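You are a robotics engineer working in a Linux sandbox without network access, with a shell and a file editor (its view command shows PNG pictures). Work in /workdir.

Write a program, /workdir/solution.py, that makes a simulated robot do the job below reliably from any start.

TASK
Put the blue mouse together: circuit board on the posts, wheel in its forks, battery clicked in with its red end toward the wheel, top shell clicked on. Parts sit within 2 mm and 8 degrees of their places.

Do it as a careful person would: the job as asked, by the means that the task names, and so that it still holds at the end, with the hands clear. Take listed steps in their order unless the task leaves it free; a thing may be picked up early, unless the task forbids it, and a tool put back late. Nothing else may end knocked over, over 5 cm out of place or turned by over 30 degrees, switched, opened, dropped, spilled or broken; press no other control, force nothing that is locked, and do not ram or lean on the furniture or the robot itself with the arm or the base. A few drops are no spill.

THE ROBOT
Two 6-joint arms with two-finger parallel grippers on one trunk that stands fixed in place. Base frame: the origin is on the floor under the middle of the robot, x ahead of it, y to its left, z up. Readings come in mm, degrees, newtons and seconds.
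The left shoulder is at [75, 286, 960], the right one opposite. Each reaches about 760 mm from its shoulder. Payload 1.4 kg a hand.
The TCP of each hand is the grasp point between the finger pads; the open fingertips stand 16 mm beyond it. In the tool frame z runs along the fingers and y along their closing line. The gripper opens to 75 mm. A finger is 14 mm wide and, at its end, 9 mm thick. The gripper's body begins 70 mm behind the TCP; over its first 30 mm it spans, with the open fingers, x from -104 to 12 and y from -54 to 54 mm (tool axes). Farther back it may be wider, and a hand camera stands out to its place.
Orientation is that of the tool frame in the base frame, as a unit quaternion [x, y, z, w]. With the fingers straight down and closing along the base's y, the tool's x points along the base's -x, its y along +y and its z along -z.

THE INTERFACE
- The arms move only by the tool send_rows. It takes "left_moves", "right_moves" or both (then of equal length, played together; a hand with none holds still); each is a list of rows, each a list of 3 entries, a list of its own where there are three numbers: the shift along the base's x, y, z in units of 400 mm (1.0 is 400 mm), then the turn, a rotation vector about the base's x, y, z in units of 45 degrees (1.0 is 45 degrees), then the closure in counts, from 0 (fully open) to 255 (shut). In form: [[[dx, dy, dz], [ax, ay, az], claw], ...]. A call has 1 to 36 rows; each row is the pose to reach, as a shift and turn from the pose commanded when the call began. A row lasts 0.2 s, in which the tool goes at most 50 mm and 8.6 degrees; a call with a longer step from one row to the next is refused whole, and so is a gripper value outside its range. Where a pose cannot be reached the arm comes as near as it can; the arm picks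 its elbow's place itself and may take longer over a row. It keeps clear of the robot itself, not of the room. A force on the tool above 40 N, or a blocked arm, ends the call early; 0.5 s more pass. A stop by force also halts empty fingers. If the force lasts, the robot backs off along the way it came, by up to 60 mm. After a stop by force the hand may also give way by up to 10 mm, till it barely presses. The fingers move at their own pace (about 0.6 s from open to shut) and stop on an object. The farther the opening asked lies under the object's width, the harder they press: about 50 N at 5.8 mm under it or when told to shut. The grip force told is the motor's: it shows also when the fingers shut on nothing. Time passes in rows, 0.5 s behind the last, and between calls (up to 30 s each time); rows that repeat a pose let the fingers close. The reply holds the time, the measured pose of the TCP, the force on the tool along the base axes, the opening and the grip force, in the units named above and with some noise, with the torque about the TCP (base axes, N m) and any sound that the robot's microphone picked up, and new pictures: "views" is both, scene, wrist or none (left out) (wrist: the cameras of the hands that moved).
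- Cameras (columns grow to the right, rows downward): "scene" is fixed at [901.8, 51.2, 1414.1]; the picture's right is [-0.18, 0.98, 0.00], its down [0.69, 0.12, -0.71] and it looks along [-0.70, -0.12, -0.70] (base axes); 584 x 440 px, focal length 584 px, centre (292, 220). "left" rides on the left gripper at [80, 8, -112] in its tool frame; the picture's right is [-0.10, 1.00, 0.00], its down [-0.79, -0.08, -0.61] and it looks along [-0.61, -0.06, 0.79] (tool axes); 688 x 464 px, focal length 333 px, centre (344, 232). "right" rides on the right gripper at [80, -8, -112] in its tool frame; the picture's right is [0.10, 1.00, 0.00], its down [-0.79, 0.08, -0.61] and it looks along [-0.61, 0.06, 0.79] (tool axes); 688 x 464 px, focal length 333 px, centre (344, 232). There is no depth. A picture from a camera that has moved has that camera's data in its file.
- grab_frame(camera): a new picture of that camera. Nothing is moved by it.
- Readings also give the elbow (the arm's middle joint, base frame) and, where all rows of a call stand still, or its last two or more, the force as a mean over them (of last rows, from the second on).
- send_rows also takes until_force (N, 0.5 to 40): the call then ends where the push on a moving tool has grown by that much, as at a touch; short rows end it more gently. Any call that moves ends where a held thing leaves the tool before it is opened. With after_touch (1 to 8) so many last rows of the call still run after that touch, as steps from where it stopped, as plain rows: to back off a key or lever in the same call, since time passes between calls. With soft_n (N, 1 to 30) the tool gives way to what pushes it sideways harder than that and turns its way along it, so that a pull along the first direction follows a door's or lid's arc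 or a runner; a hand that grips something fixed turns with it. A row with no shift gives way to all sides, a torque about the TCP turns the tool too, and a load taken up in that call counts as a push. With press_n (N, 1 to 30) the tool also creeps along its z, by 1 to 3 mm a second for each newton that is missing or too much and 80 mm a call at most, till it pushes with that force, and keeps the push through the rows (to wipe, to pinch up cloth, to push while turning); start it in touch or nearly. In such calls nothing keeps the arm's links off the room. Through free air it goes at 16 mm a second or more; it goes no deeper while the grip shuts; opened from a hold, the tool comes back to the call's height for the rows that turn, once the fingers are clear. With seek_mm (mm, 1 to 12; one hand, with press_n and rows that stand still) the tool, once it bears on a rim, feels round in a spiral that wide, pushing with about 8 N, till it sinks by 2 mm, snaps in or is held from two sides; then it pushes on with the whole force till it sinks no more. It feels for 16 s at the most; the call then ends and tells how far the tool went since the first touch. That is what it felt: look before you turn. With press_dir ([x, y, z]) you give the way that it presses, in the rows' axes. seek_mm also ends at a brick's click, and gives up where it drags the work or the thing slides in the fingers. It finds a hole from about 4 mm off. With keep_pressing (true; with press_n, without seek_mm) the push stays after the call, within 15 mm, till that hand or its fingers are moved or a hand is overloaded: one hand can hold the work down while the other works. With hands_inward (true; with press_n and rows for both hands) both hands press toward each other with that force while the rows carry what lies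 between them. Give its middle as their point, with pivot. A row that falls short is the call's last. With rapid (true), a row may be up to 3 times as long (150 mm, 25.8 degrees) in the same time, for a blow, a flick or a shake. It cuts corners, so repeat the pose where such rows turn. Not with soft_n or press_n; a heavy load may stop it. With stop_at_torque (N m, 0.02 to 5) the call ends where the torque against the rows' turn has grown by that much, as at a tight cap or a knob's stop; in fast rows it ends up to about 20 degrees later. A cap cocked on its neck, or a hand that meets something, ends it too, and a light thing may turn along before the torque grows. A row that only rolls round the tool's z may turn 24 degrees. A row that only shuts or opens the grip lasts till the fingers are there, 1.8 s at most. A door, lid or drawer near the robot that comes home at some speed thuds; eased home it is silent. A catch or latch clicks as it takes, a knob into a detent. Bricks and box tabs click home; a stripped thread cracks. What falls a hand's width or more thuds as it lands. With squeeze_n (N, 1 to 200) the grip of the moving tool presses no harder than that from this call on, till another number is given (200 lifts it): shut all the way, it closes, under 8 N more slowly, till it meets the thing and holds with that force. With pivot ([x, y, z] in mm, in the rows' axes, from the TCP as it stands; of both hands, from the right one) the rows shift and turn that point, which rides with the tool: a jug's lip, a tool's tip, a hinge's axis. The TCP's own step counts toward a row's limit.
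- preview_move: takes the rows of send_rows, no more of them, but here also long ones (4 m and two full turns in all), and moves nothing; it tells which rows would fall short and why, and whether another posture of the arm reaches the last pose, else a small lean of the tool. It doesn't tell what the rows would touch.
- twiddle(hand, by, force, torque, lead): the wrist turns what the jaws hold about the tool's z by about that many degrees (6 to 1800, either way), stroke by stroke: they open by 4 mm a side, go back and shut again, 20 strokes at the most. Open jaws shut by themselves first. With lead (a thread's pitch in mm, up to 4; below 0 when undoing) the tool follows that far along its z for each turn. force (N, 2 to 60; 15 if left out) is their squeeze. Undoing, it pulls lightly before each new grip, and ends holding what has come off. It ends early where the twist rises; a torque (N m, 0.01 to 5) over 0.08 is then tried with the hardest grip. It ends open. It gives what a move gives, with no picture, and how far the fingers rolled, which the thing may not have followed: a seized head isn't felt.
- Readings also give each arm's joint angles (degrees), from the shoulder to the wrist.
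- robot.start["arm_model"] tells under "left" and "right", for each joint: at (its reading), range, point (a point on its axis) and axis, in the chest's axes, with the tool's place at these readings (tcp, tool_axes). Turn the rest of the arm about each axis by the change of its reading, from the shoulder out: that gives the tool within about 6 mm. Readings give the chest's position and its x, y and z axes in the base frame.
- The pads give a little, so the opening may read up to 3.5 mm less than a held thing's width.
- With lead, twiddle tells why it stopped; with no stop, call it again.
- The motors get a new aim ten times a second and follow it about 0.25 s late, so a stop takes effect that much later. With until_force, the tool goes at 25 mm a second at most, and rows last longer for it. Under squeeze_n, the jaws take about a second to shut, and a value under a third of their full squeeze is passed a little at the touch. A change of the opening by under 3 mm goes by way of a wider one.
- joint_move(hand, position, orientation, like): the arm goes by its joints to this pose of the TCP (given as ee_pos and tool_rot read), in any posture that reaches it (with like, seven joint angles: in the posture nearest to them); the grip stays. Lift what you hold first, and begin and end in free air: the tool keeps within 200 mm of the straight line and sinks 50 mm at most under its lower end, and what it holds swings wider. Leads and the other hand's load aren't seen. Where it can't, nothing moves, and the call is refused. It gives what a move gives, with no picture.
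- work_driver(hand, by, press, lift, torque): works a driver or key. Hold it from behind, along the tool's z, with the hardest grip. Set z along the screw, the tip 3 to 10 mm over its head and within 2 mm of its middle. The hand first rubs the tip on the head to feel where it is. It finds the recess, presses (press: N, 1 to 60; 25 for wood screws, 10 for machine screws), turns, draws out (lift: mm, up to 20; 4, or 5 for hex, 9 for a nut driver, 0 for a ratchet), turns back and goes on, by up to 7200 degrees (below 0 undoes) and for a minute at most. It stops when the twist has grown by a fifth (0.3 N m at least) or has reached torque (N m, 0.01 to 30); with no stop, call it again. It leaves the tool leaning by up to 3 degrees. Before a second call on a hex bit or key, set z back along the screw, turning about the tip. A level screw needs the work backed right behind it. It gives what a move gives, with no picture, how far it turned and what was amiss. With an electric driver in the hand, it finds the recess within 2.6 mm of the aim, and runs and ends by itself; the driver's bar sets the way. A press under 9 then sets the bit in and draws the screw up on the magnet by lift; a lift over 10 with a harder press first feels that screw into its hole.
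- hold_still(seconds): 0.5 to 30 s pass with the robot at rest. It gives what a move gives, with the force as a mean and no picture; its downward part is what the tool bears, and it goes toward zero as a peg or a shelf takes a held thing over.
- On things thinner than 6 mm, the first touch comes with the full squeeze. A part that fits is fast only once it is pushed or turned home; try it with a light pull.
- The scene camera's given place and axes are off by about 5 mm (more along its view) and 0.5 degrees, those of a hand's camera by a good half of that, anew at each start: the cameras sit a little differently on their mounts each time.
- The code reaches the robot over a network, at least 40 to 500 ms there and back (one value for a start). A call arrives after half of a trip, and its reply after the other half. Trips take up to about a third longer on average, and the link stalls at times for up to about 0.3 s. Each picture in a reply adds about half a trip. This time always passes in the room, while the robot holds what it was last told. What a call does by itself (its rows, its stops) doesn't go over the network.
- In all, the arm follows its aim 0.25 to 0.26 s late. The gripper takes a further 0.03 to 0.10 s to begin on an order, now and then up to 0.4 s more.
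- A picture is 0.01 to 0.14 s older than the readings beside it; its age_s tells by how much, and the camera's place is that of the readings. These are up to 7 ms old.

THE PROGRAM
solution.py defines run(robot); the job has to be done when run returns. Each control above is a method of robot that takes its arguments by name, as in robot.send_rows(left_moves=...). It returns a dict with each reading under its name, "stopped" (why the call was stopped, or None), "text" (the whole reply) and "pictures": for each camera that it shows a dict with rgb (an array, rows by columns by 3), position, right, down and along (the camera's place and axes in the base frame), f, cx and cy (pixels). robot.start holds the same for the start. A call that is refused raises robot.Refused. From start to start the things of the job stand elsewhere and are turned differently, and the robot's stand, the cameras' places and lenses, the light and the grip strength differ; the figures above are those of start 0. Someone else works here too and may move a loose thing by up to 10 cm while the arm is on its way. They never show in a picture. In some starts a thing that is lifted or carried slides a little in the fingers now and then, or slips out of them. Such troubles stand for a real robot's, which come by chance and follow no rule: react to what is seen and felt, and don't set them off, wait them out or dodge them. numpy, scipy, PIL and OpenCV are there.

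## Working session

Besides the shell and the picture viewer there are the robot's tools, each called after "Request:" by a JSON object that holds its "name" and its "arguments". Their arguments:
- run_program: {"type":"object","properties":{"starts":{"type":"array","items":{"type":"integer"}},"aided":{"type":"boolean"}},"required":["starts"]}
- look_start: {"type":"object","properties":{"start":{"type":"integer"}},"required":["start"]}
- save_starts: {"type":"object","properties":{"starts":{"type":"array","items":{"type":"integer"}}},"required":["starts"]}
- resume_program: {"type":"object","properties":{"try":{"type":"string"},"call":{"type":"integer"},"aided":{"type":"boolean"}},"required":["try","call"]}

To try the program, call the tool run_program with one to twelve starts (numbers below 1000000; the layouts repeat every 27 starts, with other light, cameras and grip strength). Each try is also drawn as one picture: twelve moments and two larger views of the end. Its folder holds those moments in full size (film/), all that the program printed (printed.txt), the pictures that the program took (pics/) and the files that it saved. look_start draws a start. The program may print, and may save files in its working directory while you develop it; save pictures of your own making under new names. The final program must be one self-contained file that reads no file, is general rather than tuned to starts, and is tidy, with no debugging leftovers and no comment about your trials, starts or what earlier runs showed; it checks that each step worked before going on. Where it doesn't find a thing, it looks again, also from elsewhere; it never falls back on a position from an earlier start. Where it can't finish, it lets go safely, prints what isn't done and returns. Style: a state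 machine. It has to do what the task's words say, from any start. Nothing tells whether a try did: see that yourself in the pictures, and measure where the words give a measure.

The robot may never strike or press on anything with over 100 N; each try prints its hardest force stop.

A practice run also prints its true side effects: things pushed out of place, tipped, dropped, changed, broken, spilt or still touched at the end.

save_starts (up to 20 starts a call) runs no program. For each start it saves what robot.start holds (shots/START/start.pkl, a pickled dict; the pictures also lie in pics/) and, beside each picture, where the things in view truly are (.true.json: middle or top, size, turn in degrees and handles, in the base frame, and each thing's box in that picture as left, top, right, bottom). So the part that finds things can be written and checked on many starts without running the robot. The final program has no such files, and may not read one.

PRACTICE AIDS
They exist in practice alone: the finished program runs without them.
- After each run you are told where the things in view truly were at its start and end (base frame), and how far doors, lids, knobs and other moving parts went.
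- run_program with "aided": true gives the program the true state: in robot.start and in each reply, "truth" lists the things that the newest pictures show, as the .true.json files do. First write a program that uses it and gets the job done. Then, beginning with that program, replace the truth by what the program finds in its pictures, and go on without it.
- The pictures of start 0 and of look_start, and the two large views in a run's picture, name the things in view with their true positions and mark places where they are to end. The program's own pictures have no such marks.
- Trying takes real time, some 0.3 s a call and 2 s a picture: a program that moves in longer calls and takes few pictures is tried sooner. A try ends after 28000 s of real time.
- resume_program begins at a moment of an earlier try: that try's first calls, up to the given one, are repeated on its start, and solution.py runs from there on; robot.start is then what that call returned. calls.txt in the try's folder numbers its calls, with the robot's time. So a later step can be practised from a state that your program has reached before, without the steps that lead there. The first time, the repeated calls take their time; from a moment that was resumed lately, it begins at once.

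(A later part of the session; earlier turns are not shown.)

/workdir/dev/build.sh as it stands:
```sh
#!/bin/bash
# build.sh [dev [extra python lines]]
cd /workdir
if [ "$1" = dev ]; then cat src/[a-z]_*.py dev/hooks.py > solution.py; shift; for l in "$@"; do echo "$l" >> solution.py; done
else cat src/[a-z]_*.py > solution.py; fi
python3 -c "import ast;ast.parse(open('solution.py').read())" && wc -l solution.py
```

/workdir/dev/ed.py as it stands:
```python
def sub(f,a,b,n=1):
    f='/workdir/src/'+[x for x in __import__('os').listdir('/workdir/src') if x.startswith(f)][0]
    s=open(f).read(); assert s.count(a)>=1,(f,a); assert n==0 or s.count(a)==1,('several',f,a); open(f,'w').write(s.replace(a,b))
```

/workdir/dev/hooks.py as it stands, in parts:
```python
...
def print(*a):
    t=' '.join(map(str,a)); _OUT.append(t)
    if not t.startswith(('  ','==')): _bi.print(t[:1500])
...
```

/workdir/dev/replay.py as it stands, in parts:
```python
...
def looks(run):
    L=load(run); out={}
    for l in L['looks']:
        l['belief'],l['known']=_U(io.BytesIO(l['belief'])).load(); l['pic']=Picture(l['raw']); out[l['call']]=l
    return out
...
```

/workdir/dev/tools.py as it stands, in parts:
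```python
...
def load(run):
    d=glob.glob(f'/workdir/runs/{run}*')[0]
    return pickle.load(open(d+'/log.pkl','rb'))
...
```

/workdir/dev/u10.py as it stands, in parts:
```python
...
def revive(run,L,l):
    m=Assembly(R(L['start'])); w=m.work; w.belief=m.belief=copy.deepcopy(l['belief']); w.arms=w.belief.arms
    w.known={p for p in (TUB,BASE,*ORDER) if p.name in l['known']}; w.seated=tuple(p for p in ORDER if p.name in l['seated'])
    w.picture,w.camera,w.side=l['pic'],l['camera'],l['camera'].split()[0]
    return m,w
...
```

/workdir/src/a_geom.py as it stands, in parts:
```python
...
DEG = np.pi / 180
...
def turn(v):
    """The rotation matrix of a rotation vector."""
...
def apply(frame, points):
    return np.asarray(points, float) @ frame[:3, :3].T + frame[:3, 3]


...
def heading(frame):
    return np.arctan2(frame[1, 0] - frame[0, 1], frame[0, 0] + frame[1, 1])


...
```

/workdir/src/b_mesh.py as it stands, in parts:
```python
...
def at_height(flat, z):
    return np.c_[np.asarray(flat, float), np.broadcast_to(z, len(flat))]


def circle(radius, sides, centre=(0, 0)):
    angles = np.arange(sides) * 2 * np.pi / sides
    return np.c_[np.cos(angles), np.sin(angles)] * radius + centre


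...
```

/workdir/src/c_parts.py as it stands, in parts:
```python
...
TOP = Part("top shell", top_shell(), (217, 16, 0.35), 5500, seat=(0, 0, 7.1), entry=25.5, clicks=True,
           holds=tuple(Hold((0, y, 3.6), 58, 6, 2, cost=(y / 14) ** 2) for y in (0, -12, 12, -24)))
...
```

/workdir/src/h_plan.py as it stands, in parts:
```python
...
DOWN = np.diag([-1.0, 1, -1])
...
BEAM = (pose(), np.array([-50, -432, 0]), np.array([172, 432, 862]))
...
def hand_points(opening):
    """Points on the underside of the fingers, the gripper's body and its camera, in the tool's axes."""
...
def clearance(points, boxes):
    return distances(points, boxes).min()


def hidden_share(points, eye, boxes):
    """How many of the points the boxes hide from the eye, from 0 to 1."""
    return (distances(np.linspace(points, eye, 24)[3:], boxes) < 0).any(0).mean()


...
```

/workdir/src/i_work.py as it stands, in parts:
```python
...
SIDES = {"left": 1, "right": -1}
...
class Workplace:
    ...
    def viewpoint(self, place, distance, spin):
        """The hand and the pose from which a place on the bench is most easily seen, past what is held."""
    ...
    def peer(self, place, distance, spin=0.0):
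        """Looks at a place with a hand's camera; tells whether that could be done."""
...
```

```bash
cd /workdir; cat src/j_task.py
```

```text
# ---------------------------------------------------------------- the job

AHEAD = np.array([410, 50, BENCH_HEIGHT])
NEAR, FAR = 85, 170                                     # from the fingertips to what is looked at
BASE_SLACKS = BASE.spreads((4, 4, 0), (0, 0, 4)), BASE.spreads(5, (2, 2, 4))
PATIENCE = 16                                           # setbacks for each part
NUDGES = ((0, 0), (0, 0), (0, -0.8), (-0.8, 0), (0.8, 0), (0, 0.8))         # from the seat, for each try with a grasp
ON_POSTS = 6.5                                          # the board's height over its seat when it meets the posts' tips
PRESSING = (5, 7, 9, 12, 15, 19, 23, 28)                # N


class Assembly:
    """The state machine. Each state is a method that returns the next one."""

    def __init__(self, robot):
        self.work = Workplace(robot)
        self.belief = self.work.belief
        self.part = BASE
        self.grasp = self.source = self.stopover = None
        self.failed, self.missed, self.tries = [], [], 0        # what has failed at the seat, and at the source
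        self.correction = np.zeros(3)                           # to the seat, from what was felt with this grasp
        self.setbacks = collections.Counter()

    def run(self):
        state = self.survey
        while state:
            try:
                state = state()
            except (Trouble, self.work.robot.Refused, np.linalg.LinAlgError) as trouble:
                print(f"Setback with the {self.part.name}: {trouble}.")
                self.setbacks[self.part] += 1
                excess = self.setbacks[self.part] - PATIENCE
                state = self.recover if excess <= 0 else self.give_up if excess <= 3 else None
        missing = [part.name for part in ORDER if part not in self.work.seated]
        print("Not done: " + ", ".join(missing) + "." if missing else "The mouse is put together.")

    # ---- finding things

    @property
    def home(self):
        return self.work.place_of(BASE)[:3, 3] if BASE.name in self.belief.frames else AHEAD

    def leads(self, part):
        """Places where the part may be: where it was, what the scene camera shows, then a sweep of the bench."""
        work, home = self.work, self.home
        if part.name in self.belief.frames:
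            yield np.r_[apply(work.place_of(part), part.patch)[:2], work.level + part.rest + part.patch[2]]
        else:
            work.look_over()
            yield from work.patches(part, home, 150)[:2]
        work.look_over(afresh=True)
        yield from work.patches(part, home, 150)[:3]
        for offset in ((0, 0), (-60, 170), (0, -170), (-150, 0), (110, 0)):
            if work.peer(home + (*offset, 0), FAR):
                yield from work.patches(part, home, 150)[:2]

    def examine(self, part, lead, distance, least=SURE - 0.05):
        """Looks for the part at a place; after a setback it does so from another side."""
        work = self.work
        work.known.discard(part)
        if not work.peer(lead, distance, (0, 0, 50, -50)[self.setbacks[self.part] % 4] * DEG):
            return False
        places = [place for place in work.patches(part, lead, 60) if np.linalg.norm(place - lead) < 130]
        return work.identify(part, [*places[:2], lead], least)

    def search(self, part):
        """Follows the leads. Away from the mouse tall things may stand, so there the hand first stays high."""
        work, tried = self.work, []
        for lead in self.leads(part):
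            away = np.linalg.norm(lead - self.home)
            if away > 380 or any(np.linalg.norm(lead - place) < 30 for place in tried):
                continue
            tried.append(lead)
            if away > 235 or BASE.name not in self.belief.frames:
                if not self.examine(part, lead, FAR, PLAUSIBLE):
                    continue
                lead = apply(work.place_of(part), part.patch)
            if self.examine(part, lead, NEAR):
                work.take_bearings()
                work.notice([other for other in ORDER if other not in (part, work.held, *work.seated)])
                return
        work.fallen |= {part} - {BASE}
        raise Trouble(f"the {part.name} was not found")

    def offset(self, part):
        """How far the part is from its seat: across and above in mm, and turned in degrees."""
        frame = self.belief.between(BASE.name, part.name).frame
        step = difference(pose(part.seat), frame if part.axis is None else upright(frame, part.axis))
        return np.array([np.hypot(*step[:2]), step[2], np.linalg.norm(step[3:]) / DEG])

    def sits(self, part, allowance=1.0):
        """Whether the newest picture shows the part in its seat."""
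        seen = self.work.spot(part, part.spreads(0.3, 0.5), part.spreads(4, 8))
        return seen and (self.offset(part) < allowance * np.array([2, 2, 7])).all()

    # ---- the held part

    def target(self, gap=0.0):
        """Where the part is to go, or so far above that."""
        if self.stopover is not None:
            return pose(gap * Z) @ self.stopover
        return self.work.place_of(BASE) @ pose(self.correction + self.part.seat + (*NUDGES[self.tries], gap))

    def tool_for(self, gap):
        return self.target(gap) @ inverse(self.belief.frames[self.part.name])

    @property
    def gap(self):
        """How high the held part is over its target."""
        return -self.work.miss(self.tool_for(0))[2]

    def has_part(self, wider=2.5):
        return -6 < self.work.arm.opening - self.grasp.hold.width < wider

    def glance(self):
        """Takes a picture to follow the part in the fingers; tells whether it was seen there."""
        work, part = self.work, self.part
        if not self.has_part():
            raise Trouble("it has slipped out of the fingers")
        work.look()
        return work.spot(part, part.spreads((0.2, 0.2, 0.2), 0.3), part.spreads(4, (12, 12, 3)))

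    def let_go(self, parent):
        work, part = self.work, self.part
        self.belief.attach(part.name, parent)
        self.belief.loosen(part.name, part.spreads(1.5, 3))
        work.held = None
        work.grip(self.grasp.opening)

    def find_stopover(self, firsts):
        """The easiest way to lay the part down with one of these grasps so that it can go on to its seat."""
        work, part = self.work, self.part
        planner = Planner(self.belief, part, self.failed)
        seconds = planner.shortlist(work.place_of(BASE) @ pose(part.seat), work.boxes(part, BASE, *work.seated), True)
        spots, boxes = work.free_spots(part), work.boxes(part)
        ways = [planner.detour(firsts, seconds, spots, boxes)]
        if part is WHEEL and ways[0][0] > 10:                   # it may first be moved to where it can be stood up
            seconds = [(6, grasp) for grasp in planner.grasps if grasp.hold is TREAD]
            ways.append(planner.detour(firsts, seconds, spots, boxes, (-TOPPLED, TOPPLED)))
        return min(ways, key=lambda way: way[0])

    def ways(self):
        """Grasps for the part as it lies, each with its stopover or none, ever less wary of the things near it."""
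        work, part = self.work, self.part
        planner = Planner(self.belief, part, self.failed + self.missed)
        seat, around_seat = work.place_of(BASE) @ pose(part.seat), work.boxes(part, BASE, *work.seated)
        tight = [(frame, low + 5, high - 5) for frame, low, high in work.boxes(part)]
        for around in (work.boxes(part), tight, around_seat, work.boxes(BASE, *ORDER)):
            (cost, grasp), stopover = planner.direct(self.source, around, seat, around_seat), None
            if cost > 7 + 2 * len(self.failed):
                longer, *detour = self.find_stopover(planner.shortlist(self.source, around, False))
                if longer + 5 < cost:
                    grasp, stopover = detour
            if grasp:
                yield grasp, stopover
                if grasp.hold not in self.missed:
                    return

    # ---- the states

    def survey(self):
        work = self.work
        self.search(BASE)
        work.look_over()
        work.spot(BASE, expected=False)
        return self.choose if TUB in work.known else self.find_tub

    def find_tub(self):
        """Finds the tall thing beside the mouse, to keep clear of it: in the scene picture, else from the hand."""
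        work, home = self.work, self.home

        def places():
            return [place for place in work.patches(TUB, home, 400) if 130 < np.linalg.norm(place - home) < 300][:4]

        if not work.identify(TUB, places(), least=0.5) and work.peer(home, FAR):
            for lead in places()[:2]:
                if work.peer(lead, FAR) and work.identify(TUB, [*places()[:1], lead]):
                    break
        if clearance(apply(work.place_of(BASE), BASE.corners), work.boxes(BASE, *ORDER)) < 20:
            work.known.discard(TUB)
        return self.choose

    def choose(self):
        part = next((part for part in ORDER if part not in self.work.seated), None)
        if part is None or self.setbacks[part] > PATIENCE:
            return self.finish
        if part is not self.part:
            self.part, self.failed = part, []
        return self.find

    def find(self):
        self.grasp = None
        self.search(self.part)
        return self.inspect if (self.offset(self.part) < (2, 2, 7)).all() and not self.part.clicks else self.plan

    def plan(self):
        work, part = self.work, self.part
        if self.source is None or np.linalg.norm((work.place_of(part) - self.source)[:3, 3]) > 8:
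            self.missed = []
        self.source, self.tries, self.correction = work.place_of(part), 0, np.zeros(3)
        self.grasp, self.stopover = min(self.ways(), key=lambda way: self.missed.count(way[0].hold),
                                        default=(None, None))
        if not self.grasp:
            raise Trouble("there is no way to grasp it")
        self.missed.append(self.grasp.kind)
        return self.reach

    def reach(self):
        """Goes down round the part. If it is hidden from here time and again, the things near it are the guide."""
        work, part, grasp = self.work, self.part, self.grasp
        again = self.missed.count(grasp.kind) > 1

        def over(gap):
            return pose(gap * Z) @ work.place_of(part) @ grasp.tool()

        work.use(grasp.side)
        work.grip(grasp.opening)
        doubt = self.belief.doubt(self.belief.between(work.side, part.name))
        high = HOVER + min(1.5 * np.sqrt(doubt[2, 2]), 25)
        work.travel(over(high))
        for gap, across, upright in ((high, 8, 10), (20, 1.5, 3), (0, 1, 1.5)):
            work.steer(over(gap), across, upright)
            work.look()
            if gap == high or again:
                work.take_bearings()
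            if not work.spot(part, 0, part.spreads(5, 5)) and not again and (gap == high or not grasp.hold.spare):
                raise Trouble("it is not seen where it lay")
        work.steer(over(0), 1.2, 1.5)
        blocked = work.descend(over(0), -grasp.hold.give) and -work.miss(over(0))[2] > grasp.hold.give
        if work.touches():
            work.relax()
        if blocked and part is not TOP:
            self.missed.append(grasp.hold)
            work.fallen.add(part)
            raise Trouble("something is in the fingers' way")
        return self.make_room if blocked else self.pick

    def make_room(self):
        """Slides the top shell toward the bottom one, with the fingertips above the rim that it lies against."""
        work = self.work
        work.grip(self.grasp.opening)
        above = pose(12 * Z) @ work.place_of(TOP) @ self.grasp.tool()
        inward = above[:3, 1] * np.sign(above[:3, 1] @ (self.home - above[:3, 3]))
        for push in (0, 16, 12):
            work.steer(pose(push * inward) @ above, 2, 1.5)
        raise Trouble("there was no room for a finger beside it")

    def pick(self):
        work, part, hold = self.work, self.part, self.grasp.hold
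        work.grip(0)
        for _ in range(2):
            if work.arm.opening > hold.width + 0.4:             # a rim or the part's stand has been caught as well
                if part is TOP:
                    return self.make_room
                work.grip(self.grasp.opening)
                work.steer(pose(2.2 * Z) @ work.tool, 1.2, 0.8, 4)
                work.grip(0)
        if not self.has_part(0.5):
            work.fallen.add(part)
            raise Trouble("the fingers have not closed on it")
        work.held = part
        self.belief.attach(part.name, work.side)
        frame, across = self.belief.frames[part.name], hold.across
        normal = frame[:3, across] * np.sign(frame[1, across])
        frame = pose(FINGERTIP, turn(np.cross(normal, Y))) @ pose(-FINGERTIP) @ frame
        frame[1, 3] -= apply(frame, hold.point)[1]
        square = np.arange(3) == across
        self.belief.put(part.name, frame, part.spreads(np.where(square, 0.4, 1.5), np.where(square, 4, 1.5)), work.side)
        work.rise(35)
        if not self.glance() and self.stopover is None:
            self.tries = len(NUDGES) - 1
            raise Trouble("it is not seen in the fingers")
        return self.carry

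    def carry(self):
        """Brings the part over its target. The top shell hides that, so the hand first stops beside it."""
        work, part = self.work, self.part
        if self.stopover is not None:
            work.travel(self.tool_for(HOVER))
            return self.set_down
        stop = self.tool_for(HOVER)
        if part is TOP:
            beside = [pose(side * work.place_of(BASE)[:3, 0] + 8 * Z) @ stop for side in (-75, 75)]
            stop = min(beside, key=lambda goal: strain(work.arm, self.belief.joints_for(work.side, goal))
                       + np.linalg.norm(work.miss(goal)) / 50)
        work.travel(stop)
        self.glance()
        if not work.spot(BASE, 0, *BASE_SLACKS):
            self.search(BASE)
            raise Trouble("the bottom shell was not where it had been")
        if part is TOP:
            work.travel(self.tool_for(HOVER))
        return self.align

    def align(self):
        work, part = self.work, self.part
        slip = difference(inverse(self.belief.frames[part.name]), self.grasp.tool(held=True))
        if np.linalg.norm(slip[3:]) > 22 * DEG:
            self.tries = len(NUDGES) - 1
            raise Trouble("it has turned in the fingers")
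        for gap, across in ((part.entry + 17, 1.5), (part.entry + 6, 0.7)):
            work.steer(self.tool_for(gap), across, 2.5, 4)
            self.glance()
            if part is TOP:
                work.spot(BASE)
            elif not work.spot(BASE, 0, *BASE_SLACKS):
                raise Trouble("the bottom shell is not seen")
        work.steer(self.tool_for(gap), 0.5, 3, 4)
        return self.insert

    def insert(self):
        work, part = self.work, self.part
        work.arm.snapped = False
        if not work.descend(self.tool_for(0), 6):
            raise Trouble("it has not met its seat")
        at_touch = self.gap
        for force in PRESSING:
            seated = work.arm.snapped and force > 7 if part.clicks else self.gap < 0.5
            if seated or force > 9 and (self.gap > 7 or not part.clicks):
                break
            work.push(force)
        work.relax()
        gap = min(self.gap, at_touch + 1)
        if not self.has_part():
            raise Trouble("it has slipped out of the fingers")
        if work.arm.snapped if part.clicks else gap < 2.2:
            return self.release
        if part is BOARD and abs(at_touch - ON_POSTS) < 2.5:    # the touch tells how far its distance was misjudged
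            sightline = self.belief.between(BASE.name, work.camera).frame[:3, 3] - part.seat
            self.correction += (at_touch - ON_POSTS) * sightline / sightline[2]
        raise Trouble(f"it has stopped {gap:.0f} mm above its seat")

    def release(self):
        work, part = self.work, self.part
        self.let_go(BASE.name)
        if part.clicks:
            work.seated += (part,)
        work.rise(25)
        work.arm.claw = 0
        work.rise(20)
        return self.choose if part is TOP else self.inspect

    def inspect(self):
        """Checks the part, and those put in before it, from where the hand is and if need be from elsewhere."""
        work, part = self.work, self.part
        doubtful = [other for other in {part, *work.seated} if not other.clicks]
        for spin in (None, 0, 60 * DEG):
            if spin is None:
                work.look()
            else:
                work.peer(self.home, 70, spin)
            if not work.spot(BASE, BASE.spreads((0.7, 0.7, 0.3), (0, 0, 0.7)), *BASE_SLACKS):
                self.search(BASE)
            doubtful = [other for other in doubtful if not self.sits(other, 1 if other is part else 1.7)]
            if not doubtful:
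                break
        work.seated = tuple(other for other in ORDER if other in {part, *work.seated} and other not in doubtful)
        work.fallen.update(doubtful)
        if doubtful:
            raise Trouble("not seated: " + ", ".join(other.name for other in doubtful))
        self.belief.attach(part.name, BASE.name)
        return self.choose

    def set_down(self):
        work = self.work
        self.glance()
        work.steer(self.tool_for(12), 2, 3)
        work.descend(self.tool_for(0), 15)
        work.relax()
        self.let_go("bench")
        work.rise(35)
        self.setbacks[self.part] += 1
        return self.choose

    def recover(self):
        """Backs off. A part that is still held is tried again, or laid down to be grasped anew."""
        work, part = self.work, self.part
        work.relax()
        if work.held and not self.has_part():
            work.fallen.add(part)
            self.let_go("bench")
        elif self.grasp and not work.held:
            work.grip(self.grasp.opening)
        height = apply(work.tool, work.outline())[:, 2].min() - work.level
        if height < 35:
            work.rise(45 - height)
        if not work.held:
            return self.choose if BASE in work.known else self.survey
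        self.tries += 1
        if self.tries >= len(NUDGES):
            self.tries = 0
            self.failed.append(self.grasp.kind)
            stopover = self.find_stopover([(0, self.grasp)])[2] if self.stopover is None else None
            self.stopover = self.source if stopover is None else stopover
        return self.carry

    def give_up(self):
        """Lays down what is held: where it came from or, failing that, right where the hand is."""
        work = self.work
        work.relax()
        if work.held:
            if self.setbacks[self.part] == PATIENCE + 1:
                self.stopover = self.source
                work.travel(self.tool_for(HOVER))
            work.descend(work.tool, work.tool[2, 3] - work.level)
            work.relax()
            self.let_go("bench")
            work.rise(35)
        return self.finish

    def finish(self):
        self.work.use(self.work.side)
        self.work.park()


def run(robot):
    Assembly(robot).run()
```

```bash
cd /workdir; cat src/e_arm.py; cat dev/hooks.py; cat dev/log.sh; cat dev/sum.sh; cat dev/ed.py; cat dev/u10.py
```

```text
# ---------------------------------------------------------------- the arms

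JOINTS = [0, 1, 3, 4, 5, 6]
LEVER = np.array([1, 1, 1, 150, 150, 150])
STIFFNESS = np.array([80, 80, 80, 10, 10, 10]) * 1000.0     # of the joints, N mm per radian


class Arm:
    """An arm's kinematics and its moves, all in terms of its own readings."""

    def __init__(self, robot, side):
        self.robot, self.side = robot, side
        start = robot.start
        model = start["arm_model"][side]
        chest = pose(start["chest position"], np.array(start["chest axes"]).T)
        self.zero = np.array(model["at"])[JOINTS] * DEG
        self.limits = np.array(model["range"])[JOINTS].T * DEG
        self.pivots = apply(chest, model["point"])[JOINTS]
        self.axes = unit(np.array(model["axis"])[JOINTS] @ chest[:3, :3].T)
        self.rest = chest @ pose(model["tcp"], Rotation.from_matrix(np.array(model["tool_axes"]).T).as_matrix())
        self.claw, self.snapped, self.adrift = 0, False, False
        self.read(start)
        self.aim = self.forward(self.joints)[0]
        self.mount = inverse(self.aim) @ Picture(start["pictures"][side]).frame

    def forward(self, joints):
        """The tool's pose, how each joint nudges it, and the joints' places and axes."""
        rot, shift = np.eye(3), np.zeros(3)
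        pivots, axes = np.empty((6, 3)), np.empty((6, 3))
        for i in range(6):
            pivots[i], axes[i] = rot @ self.pivots[i] + shift, rot @ self.axes[i]
            rot = rot @ turn(self.axes[i] * (joints[i] - self.zero[i]))
            shift = pivots[i] - rot @ self.pivots[i]
        tool = pose(shift, rot) @ self.rest
        slopes = np.c_[np.cross(axes, tool[:3, 3] - pivots) @ tool[:3, :3], axes @ tool[:3, :3]].T
        return tool, slopes, pivots, axes

    def solve(self, goal, joints):
        """The joint angles for a tool pose, from a guess; None if it is out of reach."""
        for _ in range(25):
            tool, slopes = self.forward(joints)[:2]
            miss, slopes = difference(tool, goal) * LEVER, slopes * LEVER[:, None]
            if np.linalg.norm(miss) < 0.01:
                return joints
            step = np.linalg.solve(slopes.T @ slopes + 4 * np.eye(6), slopes.T @ miss)
            joints = np.clip(joints + step * min(1, 0.5 / np.abs(step).max()), *(self.limits + [[-0.2], [0.2]]))
            joints[2] = max(joints[2], 15 * DEG)
        return None

    def posture(self, goal):
        """Joint angles with the elbow up for a tool pose, from scratch."""
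        toward = goal[:3, 3] - self.pivots[0]
        joints = np.array([np.arctan2(toward[1], toward[0]) * self.axes[0, 2], 0.7, 1.3, 1.0, np.pi / 2, 0])
        tool, slopes = self.forward(joints)[:2]
        joints[5] = heading(inverse(tool) @ goal) * np.sign(slopes[5, 5])
        return self.solve(goal, joints) if abs(joints[5]) < self.limits[1, 5] + 0.4 else None

    def loads(self, joints):
        """The weight's torque on the shoulder, the elbow and the two wrist joints, roughly scaled."""
        tool, _, pivots, axes = self.forward(joints)
        masses = np.array([apply(tool, (-44, 0, -110)), 0.8 * pivots[3], 0.8 * pivots[2]])
        weights = np.array([1, 0.8, 0.8])
        return np.array([np.cross(masses[:n].sum(0) - weights[:n].sum() * pivots[i], -Z) @ axes[i]
                         for i, n in ((1, 3), (2, 2), (3, 1), (4, 1))]) / 300

    def read(self, reply):
        side = self.side
        self.joints = np.array(reply[side + "_joint angles"])[JOINTS] * DEG
        self.sharpen(pose(reply[side + "_ee_pos"], Rotation.from_quat(reply[side + "_tool_rot"]).as_matrix()))
        self.opening = float(reply[side + "_opening"])
        self.force = np.array(reply.get(side + "_mean force", reply[side + "_contact_force"]), float)
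        self.snapped |= any(sound in str(reply.get("heard")) for sound in ("snap", "click"))

    def sharpen(self, tool):
        """Brings the coarsely rounded joint angles in line with a reading of the tool's pose."""
        frame, slopes = self.forward(self.joints)[:2]
        weighted = slopes.T * LEVER ** 2
        self.joints = self.joints + np.linalg.solve(weighted @ slopes + 40 ** 2 * np.eye(6),
                                                    weighted @ difference(frame, tool))

    def send(self, poses):
        """Commands tool poses, one for each row."""
        rows = [[((p[:3, 3] - self.aim[:3, 3]) / 400).tolist(),
                 (turn_vector(p[:3, :3] @ self.aim[:3, :3].T) / (45 * DEG)).tolist(), self.claw] for p in poses]
        reply = self.robot.send_rows(**{self.side + "_moves": rows}, views="none")
        self.read(reply)
        cut_short = reply["stopped"] or "out of reach" in reply["text"]
        self.aim = self.forward(self.joints)[0] if cut_short else poses[-1]
        self.adrift |= bool(cut_short)
        return reply

    def anchor(self):
        """Commands the aim anew, in free air: after a stop the robot's own command is only roughly known."""
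        self.adrift = False
        self.read(self.robot.joint_move(hand=self.side, position=self.aim[:3, 3].tolist(),
                                        orientation=Rotation.from_matrix(self.aim[:3, :3]).as_quat().tolist(),
                                        like=np.insert(self.joints / DEG, 2, 0).tolist()))

    def follow(self, waypoints, pace=35.0):
        """Moves through waypoints in joint space, at most pace mm a row, and rests there."""
        poses, joints = [], self.commanded()
        for goal in waypoints:
            spans = [np.abs(self.forward(at)[1] @ (goal - joints)) for at in (joints, (joints + goal) / 2, goal)]
            count = max(max(np.linalg.norm(s[:3]) / pace, np.linalg.norm(s[3:]) / (7.5 * DEG)) for s in spans)
            poses += [self.forward(at)[0] for at in np.linspace(joints, goal, int(count) + 2)[1:]]
            joints = goal
        poses += poses[-1:] * 3
        replies = []
        while poses and not (replies and replies[-1]["stopped"]):
            count = next((i for i, p in enumerate(poses[:36])
                          if np.linalg.norm(difference(self.aim, p)[3:]) > 150 * DEG), 36)
            replies.append(self.send(poses[:count]))
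            poses = poses[count:]
        return replies[-1]

    def exert(self, force, point):
        """Leads the command so that a point of the tool pushes where it is; both are in the tool's axes."""
        torques = self.forward(self.joints)[1].T @ np.r_[force, np.cross(point, force)]
        return self.follow([self.joints + torques / STIFFNESS], 12)

    def lead(self):
        """How far the command lies beyond the tool."""
        return self.aim[:3, 3] - self.forward(self.joints)[0][:3, 3]

    def commanded(self):
        joints = self.solve(self.aim, self.joints)
        return self.joints if joints is None else joints




# ================= development hooks
import pickle as _pk, time as _tm, os as _os, traceback as _tb, re as _re
np.set_printoptions(precision=1, suppress=True, linewidth=170)
RESUME = None
import builtins as _bi
_OUT=[]
def print(*a):
    t=' '.join(map(str,a)); _OUT.append(t)
    if not t.startswith(('  ','==')): _bi.print(t[:1500])
VERBOSE = 1
class _Spy:
    def __init__(s, robot): s._r=robot; s.start=robot.start; s.Refused=robot.Refused; s.calls=0; s.log=[]; s.t=0; s.truth=None
    def __getstate__(s): return dict(calls=s.calls,t=s.t)
    def __setstate__(s,d): s.__dict__.update(d)
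    def __getattr__(s, name):
        if name.startswith('_'): raise AttributeError(name)
        def call(**k):
            s.calls+=1; r=getattr(s._r,name)(**k); s.t=r.get('time_s',s.t); s.last=r
            if r.get('truth'): s.truth=r['truth']
            s.log.append((s.calls,name,k,{a:b for a,b in r.items() if a!='pictures'}))
            extra=[l for l in r['text'].split('\n') if l.strip() and not _re.match(r'(time_s|left_|right_|chest|left joints allow|right joints allow)',l) and name!='grab_frame' and not l.startswith('stops so far')]
            if extra: print('      #%d'%s.calls,' / '.join(extra)[:400])
            return r
        return call
_D=dict(views=[],looks=[],cur=None,n=0)
def _overlay(pic,model,frame,others,txt,ok):
    c=pic.project(apply(frame,(model.points.min(0)+model.points.max(0))/2)); s=float(np.clip(230/(model.length*pic.focal/max(frame[2,3],50)),1.2,4)); box=np.array([330,280])
    lo=c-box/2/s; im0=(255*(pic.rgb[:,:,::-1]/255.)**.75).astype(np.uint8)
    im=cv2.warpAffine(im0,np.array([[s,0,-lo[0]*s],[0,s,-lo[1]*s]]),(330,280),flags=cv2.INTER_CUBIC)
    e=Edges(pic,model,frame,others)
    if len(e):
        e.scan(3); w=e.match(np.zeros(len(e)),1.2)[1]
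        for u,ww in zip((e.pixels-lo)*s,w): cv2.circle(im,tuple(np.round(u*8).astype(int)),6,(0,255,0) if ww>0.2 else (0,0,255),-1,cv2.LINE_AA,3)
    cv2.putText(im,txt,(3,14),0,0.45,(0,0,0),3); cv2.putText(im,txt,(3,14),0,0.45,(0,255,255) if ok else (0,0,255),1)
    _D['views'].append(im)
def _wrap(cls,name):
    def deco(f):
        old=getattr(cls,name); setattr(cls,name,lambda self,*a,**k: f(old,self,*a,**k))
    return deco
_S=[]
@_wrap(Sighting,'__init__')
def _(old,s,*a,**k): old(s,*a,**k); s.taken=False; _S.append(s)
@_wrap(Sighting,'accept')
def _(old,s): old(s); s.taken=True
def _say(s): return '%s%.2f s%.1f d%.1f n%d'%('*' if s.taken else '',s.score,s.surprise,np.linalg.norm(s.fit.frame[:3,3]-s.guess[:3,3]),s.fit.count)
@_wrap(Workplace,'look')
def _(old,w,*a,**k):
    _S.clear(); old(w,*a,**k); _D['n']=w.robot.calls
    raw=w.robot.last['pictures'][w.camera.split()[0]]
    _D['looks'].append(dict(call=w.robot.calls,state=_D['cur'],camera=w.camera,raw=raw,belief=_pk.dumps((w.belief,[p.name for p in w.known])),seated=[p.name for p in w.seated]))
    if VERBOSE: print('    look #%d %s'%(w.robot.calls,w.camera),*['fingers '+_say(s) for s in _S])
@_wrap(Workplace,'spot')
def _(old,w,part,*a,**k):
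    _S.clear(); t=_tm.process_time(); ok=old(w,part,*a,**k)
    s=next((s for s in _S if s.taken),None) or max(_S,key=lambda s:s.score)
    rel=difference(pose(part.seat),w.belief.between(BASE.name,part.name).frame)*[1,1,1,57.3,57.3,57.3] if part.seat and BASE in w.known else w.place_of(part)[:3,3]
    if VERBOSE: print('      %-13s'%part.name,'ok ' if ok else 'NO ',' | '.join(map(_say,_S)),rel,'%.1fs'%(_tm.process_time()-t))
    _overlay(w.picture,s.model,s.fit.frame,s.others,'#%d %s %s'%(_D['n'],_D['cur'],_say(s)),ok)
    return ok
_recognise=recognise
def recognise(picture,camera,part,model,place,lean,others=()):
    t=_tm.process_time(); f=_recognise(picture,camera,part,model,place,lean,others)
    if VERBOSE: print('      recognise',part.name,place,'%.2f n%d'%(f.score,f.count),(camera@f.frame)[:3,3],'%.1fs'%(_tm.process_time()-t))
    _overlay(picture,model,f.frame,others,'#%d recog %.2f'%(_D['n'],f.score),f.score>SURE)
    return f
@_wrap(Workplace,'shift')
def _(old,w,goal,*a,**k):
    before=w.tool; m=w.miss(goal); r=old(w,goal,*a,**k); a=w.arm
    if VERBOSE: print('    shift #%d'%w.robot.calls,'asked',m,'went',apply(w.tool,FINGERTIP)-apply(before,FINGERTIP),'twist %.1f'%(np.linalg.norm(difference(w.tool,goal)[3:])/DEG),'lead',a.lead(),'F',a.force,'op',a.opening)
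    return r
@_wrap(Arm,'exert')
def _(old,a,f,p):
    before=a.forward(a.joints)[0]; r=old(a,f,p)
    if VERBOSE: print('    exert #%d %.0f'%(a.robot.calls,np.linalg.norm(f)),'went',apply(a.forward(a.joints)[0],FINGERTIP)-apply(before,FINGERTIP),'lead',a.lead(),'F',a.force,'op',a.opening,'gap %.1f'%-_D['m'].work.miss(_D['m'].tool_for(0))[2] if _D['m'].work.held and _D['m'].tries<len(NUDGES) else '')
    return r
@_wrap(Workplace,'travel')
def _(old,w,goal,*a,**k):
    r=old(w,goal,*a,**k); a=w.arm
    if VERBOSE: print('    travel #%d'%w.robot.calls,w.side,goal[:3,3],'miss',w.miss(goal),'q',np.round(a.joints/DEG),'F',a.force)
    return r
@_wrap(Workplace,'grip')
def _(old,w,o,*a,**k):
    r=old(w,o,*a,**k)
    if VERBOSE: print('    grip #%d %.1f ->'%(w.robot.calls,o),w.arm.opening,w.robot.last[w.side+'_grasp_force'],'F',w.arm.force)
    return r
DROP=()
@_wrap(Workplace,'travel')
def _(old,w,goal,*a,**k):
    _D['travels']=_D.get('travels',0)+1
    late=w.held is TOP and int(abs(w.robot.start['left_ee_pos'][1])*10)%3>0
    if w.held and w.held.name in DROP and w.held.name not in _D.setdefault('dropped',[]) and _D['cur']=='carry' and _D['travels']==1+late:
        _D['dropped'].append(w.held.name)
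        rng=np.random.default_rng(int(abs(w.robot.start['left_ee_pos'][0])*10)+len(w.held.name)); f=rng.uniform(0,1)
        step=difference(w.tool,goal); mid=nudge(w.tool,np.r_[f*step[:3],f*step[3:]]); old(w,mid)
        w.grip(w.arm.opening+rng.uniform(4,8)); w.grip(0)
        print('DROPPED',w.held.name,'f=%.2f'%f,'late'*late,apply(inverse(w.place_of(BASE)),w.place_of(w.held)[:3,3]),w.arm.opening)
        raise Trouble('dropped on purpose')
    return old(w,goal,*a,**k)
class _P(_pk.Pickler):
    def persistent_id(s,o):
        if isinstance(o,Part): return 'part:'+o.name
        if isinstance(o,_Spy): return 'spy'
        if isinstance(o,Picture): return 'none'
        if isinstance(o,type) and globals().get(o.__name__) is o: return 'cls:'+o.__name__
class _U(_pk.Unpickler):
    def persistent_load(s,k):
        if k=='spy': return s.spy
        if k=='none': return None
        if k.startswith('cls:'): return globals()[k[4:]]
        return next(p for p in globals().values() if isinstance(p,Part) and 'part:'+p.name==k)
def _dump(o):
    import io; b=io.BytesIO(); _P(b).dump(o); return b.getvalue()
class _Pk:
    dumps=staticmethod(_dump); dump=staticmethod(_pk.dump); load=staticmethod(_pk.load)
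_pk=_Pk
_CK={}
def _trace(name):
    old=getattr(Assembly,name)
    def new(m):
        spy=m.work.robot; _D['cur']=name; _D['m']=m; _D['travels']=0
        print('== %s %s  #%d t=%.0f cpu=%.0f'%(name,m.part.name if m.part else '',spy.calls,spy.t,_tm.process_time()-_D['t0']),
              *([(m.grasp.side,m.grasp.hold.point,m.grasp.hold.across,m.grasp.hold.spare,m.grasp.facing,m.grasp.pitch,m.grasp.lean,'stopover' if m.stopover is not None else '')] if name=='reach' else []))
        return old(m)
    setattr(Assembly,name,new)
for _n in 'survey find_tub choose find plan reach make_room pick carry align insert release inspect set_down recover give_up finish'.split(): _trace(_n)
def run(robot):
    import io
    spy=_Spy(robot); _D.update(views=[],looks=[],dropped=[],t0=_tm.process_time()); _CK.clear()
    try:
        Assembly(spy).run()
    except Exception: print(_tb.format_exc())
    print('END calls %d t=%.0f cpu=%.0f'%(spy.calls,spy.t,_tm.process_time()-_D['t0']))
    open('detail.txt','w').write('\n'.join(_OUT)+'\n'); _OUT.clear()
    _pk.dump(dict(looks=_D['looks'],log=spy.log,start=robot.start),open('log.pkl','wb'))
    v=_D['views']
    for k in range(0,len(v),20):
        ims=v[k:k+20]; ims+=[np.zeros_like(ims[0])]*(-len(ims)%5)
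        cv2.imwrite('fits%d.jpg'%(k//20),np.vstack([np.hstack(ims[i:i+5]) for i in range(0,len(ims),5)]),[1,88])
#!/bin/bash
# log.sh RUNDIRPREFIX from to [all]
f=$(ls -d /workdir/runs/$1* | head -1)/detail.txt
if [ -n "$4" ]; then cat $f; else grep -v "^    shift" $f; fi | sed 's/  */ /g; s/\[ /[/g; s/ [0-9.]*s$//' | cut -c1-150 | sed -n "/$2/,/$3/p"
#!/bin/bash
# sum.sh RUN : one short digest for each start of a run
for d in /workdir/runs/$1*; do echo "--- $(basename $d): $(grep '^END' $d/detail.txt) | $(grep -E '^(The mouse|Not done)' $d/detail.txt)"; grep -E '^(Setback|Traceback)' $d/detail.txt | cut -c1-110 | uniq -c; done
def sub(f,a,b,n=1):
    f='/workdir/src/'+[x for x in __import__('os').listdir('/workdir/src') if x.startswith(f)][0]
    s=open(f).read(); assert s.count(a)>=1,(f,a); assert n==0 or s.count(a)==1,('several',f,a); open(f,'w').write(s.replace(a,b))
from u1 import *
import re,time
class R:
    def __init__(s,start): s.start=start
def revive(run,L,l):
    m=Assembly(R(L['start'])); w=m.work; w.belief=m.belief=copy.deepcopy(l['belief']); w.arms=w.belief.arms
    w.known={p for p in (TUB,BASE,*ORDER) if p.name in l['known']}; w.seated=tuple(p for p in ORDER if p.name in l['seated'])
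    w.picture,w.camera,w.side=l['pic'],l['camera'],l['camera'].split()[0]
    return m,w
def job(run):
    txt=open('../runs/'+run+'/detail.txt').read(); L=load(run); LL=looks(run); out=[]
    for name in re.findall(r'DROPPED (.*?) f=',txt):
        part=next(p for p in ORDER if p.name==name); c0=int(re.search(r'DROPPED %s.*?== find %s  #(\d+)'%(name,name),txt,re.S).group(1))
        cs=[c for c in LL if c>c0 and LL[c]['state']=='find' and name not in LL[c]['seated']][:3]
        for c in cs:
            res=[]
            for parent in (BASE.name,'bench'):
                m,w=revive(run,L,LL[c]); w.fallen.add(part); w.known.discard(part); w.belief.parents[name]=parent
                places=w.patches(part,m.home,60)[:1]
                if not places: continue
                f=recognise(w.picture,w.belief[w.camera],part,part.model,places[0],20,w.in_the_way(part))
                ok=w.identify(part,places); res.append('%.2f n%d %s'%(f.score,f.count,ok))
            if res: out.append('%s %s #%d '%(run,name,c)+' | '.join(res))
    return '\n'.join(out)
if __name__=='__main__':
    A=[r for r in sorted(os.listdir('../runs')) if r[:3] in('027','030','031','032') and os.path.exists('../runs/%s/log.pkl'%r)]
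    with Pool(4) as p: print('\n'.join(p.map(job,A)))
```

```bash
cd /workdir/dev; cat > /tmp/x.py <<'EOF'
from ed import sub
sub('i', '''        asides = (-75, 75) if self.held is TOP else (0,)
        for side, pitch, aside, share in itertools.product([self.side] if self.held else SIDES, range(30, -50, -10),
                                                           asides, (1, 0)):
            toward = place - self.arms[side].pivots[0]
            rot = turn((np.arctan2(toward[1], toward[0]) + share * spin) * Z) @ DOWN @ turn(pitch * DEG * Y)
''', '''        sides, asides = [self.side] if self.held else SIDES, (-75, 75) if self.held is TOP else (0,)
        for side, pitch, aside, yaw in itertools.product(sides, range(30, -50, -10), asides, sorted({spin, *SPINS})):
            toward = place - self.arms[side].pivots[0]
            rot = turn((np.arctan2(toward[1], toward[0]) + yaw * DEG) * Z) @ DOWN @ turn(pitch * DEG * Y)
''')
sub('i', "5 * (1 - share), side, goal))", "5 * (yaw != spin) + (yaw not in (0, spin)), side, goal))")
sub('i', '''SIDES = {"left": 1, "right": -1}
''', '''SIDES = {"left": 1, "right": -1}
SPINS = (0, 0, 50, -50)                                 # of the hand about a place that it looks at, in degrees
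''')
sub('i', "def peer(self, place, distance, spin=0.0):", "def peer(self, place, distance, spin=0):")
sub('j', "(0, 0, 50, -50)[self.setbacks[self.part] % 4] * DEG", "SPINS[self.setbacks[self.part] % len(SPINS)]")
sub('j', "for spin in (None, 0, 60 * DEG):", "for spin in (None, 0, 60):")
EOF
PYTHONPATH=. python3 /tmp/x.py; cd /workdir; dev/build.sh dev; grep -n "peer(" src/*; cd dev; cat > w5.py <<'EOF'
from u10 import *
run='042_start318'; L=load(run); LL=looks(run); m,w=revive(run,L,LL[16])
for p in ((187,178),(175,178),(200,100),(190,0),(230,164),(265,168),(200,300),(445,49),(560,-150)):
    for d in (85,170):
        out=[]
        for spin in (0,50,-50):
            t=time.process_time()
            c,s,g=w.viewpoint(np.r_[p,773.],d,spin); eye=(g@w.arms[s].mount)[:3,3]
            out.append('%.1f %s pitch %.0f yaw %.0f gap %.0f hid %.2f %.1fs'%(c,s[0],np.arcsin(g[2,0])/DEG,heading(g)/DEG,clearance(apply(g,hand_points(75)),[BEAM]),hidden_share(np.r_[p,773.]+at_height(circle(25,8),0),eye,[BEAM]),time.process_time()-t))
        print(p,d,' | '.join(out))
EOF
python3 w5.py
```

```text
2052 solution.py
src/i_work.py:306:    def peer(self, place, distance, spin=0):
src/j_task.py:54:            if work.peer(home + (*offset, 0), FAR):
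src/j_task.py:61:        if not work.peer(lead, distance, SPINS[self.setbacks[self.part] % len(SPINS)]):
src/j_task.py:175:        if not work.identify(TUB, places(), least=0.5) and work.peer(home, FAR):
src/j_task.py:177:                if work.peer(lead, FAR) and work.identify(TUB, [*places()[:1], lead]):
src/j_task.py:351:                work.peer(self.home, 70, spin)
(187, 178) 85 9.8 l pitch 30 yaw 6 gap 46 hid 0.12 0.2s | 3.8 l pitch 30 yaw 6 gap 46 hid 0.12 0.1s | 9.8 l pitch 30 yaw 6 gap 46 hid 0.12 0.2s
(187, 178) 170 4.8 l pitch 0 yaw 0 gap 81 hid 0.38 0.1s | 2.1 r pitch -20 yaw 125 gap 70 hid 0.00 0.1s | 1.9 l pitch 0 yaw 0 gap 81 hid 0.12 0.1s
(175, 178) 85 11.7 l pitch 20 yaw 3 gap 23 hid 0.38 0.1s | 5.7 l pitch 20 yaw 3 gap 23 hid 0.38 0.1s | 11.7 l pitch 20 yaw 3 gap 23 hid 0.38 0.1s
(175, 178) 170 7.8 l pitch 0 yaw 0 gap 81 hid 0.62 0.1s | 3.5 r pitch -20 yaw 126 gap 68 hid 0.12 0.1s | 4.9 l pitch 0 yaw 0 gap 81 hid 0.38 0.1s
(200, 100) 85 7.0 l pitch 20 yaw -5 gap 46 hid 0.00 0.1s | 1.0 l pitch 20 yaw -5 gap 46 hid 0.00 0.1s | 6.9 r pitch 10 yaw 21 gap 19 hid 0.12 0.1s
(200, 100) 170 1.7 l pitch 0 yaw 0 gap 81 hid 0.12 0.1s | 1.4 l pitch 10 yaw -5 gap 92 hid 0.00 0.1s | 0.2 l pitch 0 yaw 0 gap 81 hid 0.00 0.1s
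(190, 0) 85 9.5 l pitch 20 yaw -17 gap 26 hid 0.12 0.1s | 3.5 l pitch 20 yaw -17 gap 26 hid 0.12 0.1s | 4.2 r pitch 20 yaw 17 gap 26 hid 0.12 0.1s
(190, 0) 170 4.8 l pitch -10 yaw -67 gap 77 hid 0.38 0.1s | 1.2 r pitch -10 yaw 117 gap 77 hid 0.00 0.1s | 0.2 l pitch -10 yaw -117 gap 77 hid 0.00 0.1s
(230, 164) 85 0.2 l pitch 0 yaw 0 gap 23 hid 0.00 0.1s | 0.0 l pitch 0 yaw 0 gap 42 hid 0.00 0.1s | 4.0 r pitch -10 yaw 20 gap 20 hid 0.12 0.1s
(230, 164) 170 0.2 l pitch 0 yaw 0 gap 84 hid 0.00 0.1s | 0.2 l pitch 0 yaw 0 gap 91 hid 0.00 0.1s | 0.2 l pitch 0 yaw 0 gap 82 hid 0.00 0.1s
(265, 168) 85 0.0 l pitch 0 yaw 0 gap 61 hid 0.00 0.1s | 0.0 l pitch 0 yaw 0 gap 72 hid 0.00 0.1s | 0.0 l pitch 0 yaw 0 gap 44 hid 0.00 0.1s
(265, 168) 170 0.2 l pitch 0 yaw 0 gap 102 hid 0.00 0.1s | 0.2 l pitch 0 yaw 0 gap 109 hid 0.00 0.1s | 0.2 l pitch 0 yaw 0 gap 93 hid 0.00 0.1s
(200, 300) 85 1.0 l pitch 20 yaw -0 gap 50 hid 0.00 0.2s | 5.6 l pitch 30 yaw 50 gap 16 hid 0.00 0.2s | 5.7 l pitch 30 yaw -50 gap 16 hid 0.00 0.2s
(200, 300) 170 1.4 l pitch 10 yaw -0 gap 94 hid 0.00 0.2s | 1.3 l pitch 10 yaw 50 gap 79 hid 0.00 0.2s | 1.3 l pitch 10 yaw -50 gap 79 hid 0.00 0.2s
(445, 49) 85 0.2 l pitch -10 yaw -33 gap 175 hid 0.00 0.2s | 0.2 l pitch -10 yaw 17 gap 168 hid 0.00 0.2s | 0.2 l pitch -10 yaw -83 gap 214 hid 0.00 0.2s
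(445, 49) 170 0.6 l pitch -10 yaw -33 gap 230 hid 0.00 0.2s | 1.0 l pitch -20 yaw 17 gap 176 hid 0.00 0.2s | 1.0 l pitch -20 yaw -83 gap 229 hid 0.00 0.2s
(560, -150) 85 2.0 r pitch -20 yaw 17 gap 226 hid 0.00 0.2s | 2.0 r pitch -20 yaw 67 gap 301 hid 0.00 0.2s | 2.0 r pitch -20 yaw -33 gap 238 hid 0.00 0.2s
(560, -150) 170 2.0 r pitch -20 yaw 17 gap 244 hid 0.00 0.2s | 3.1 r pitch -20 yaw 67 gap 321 hid 0.00 0.2s | 3.1 r pitch -20 yaw -33 gap 257 hid 0.00 0.2s
```

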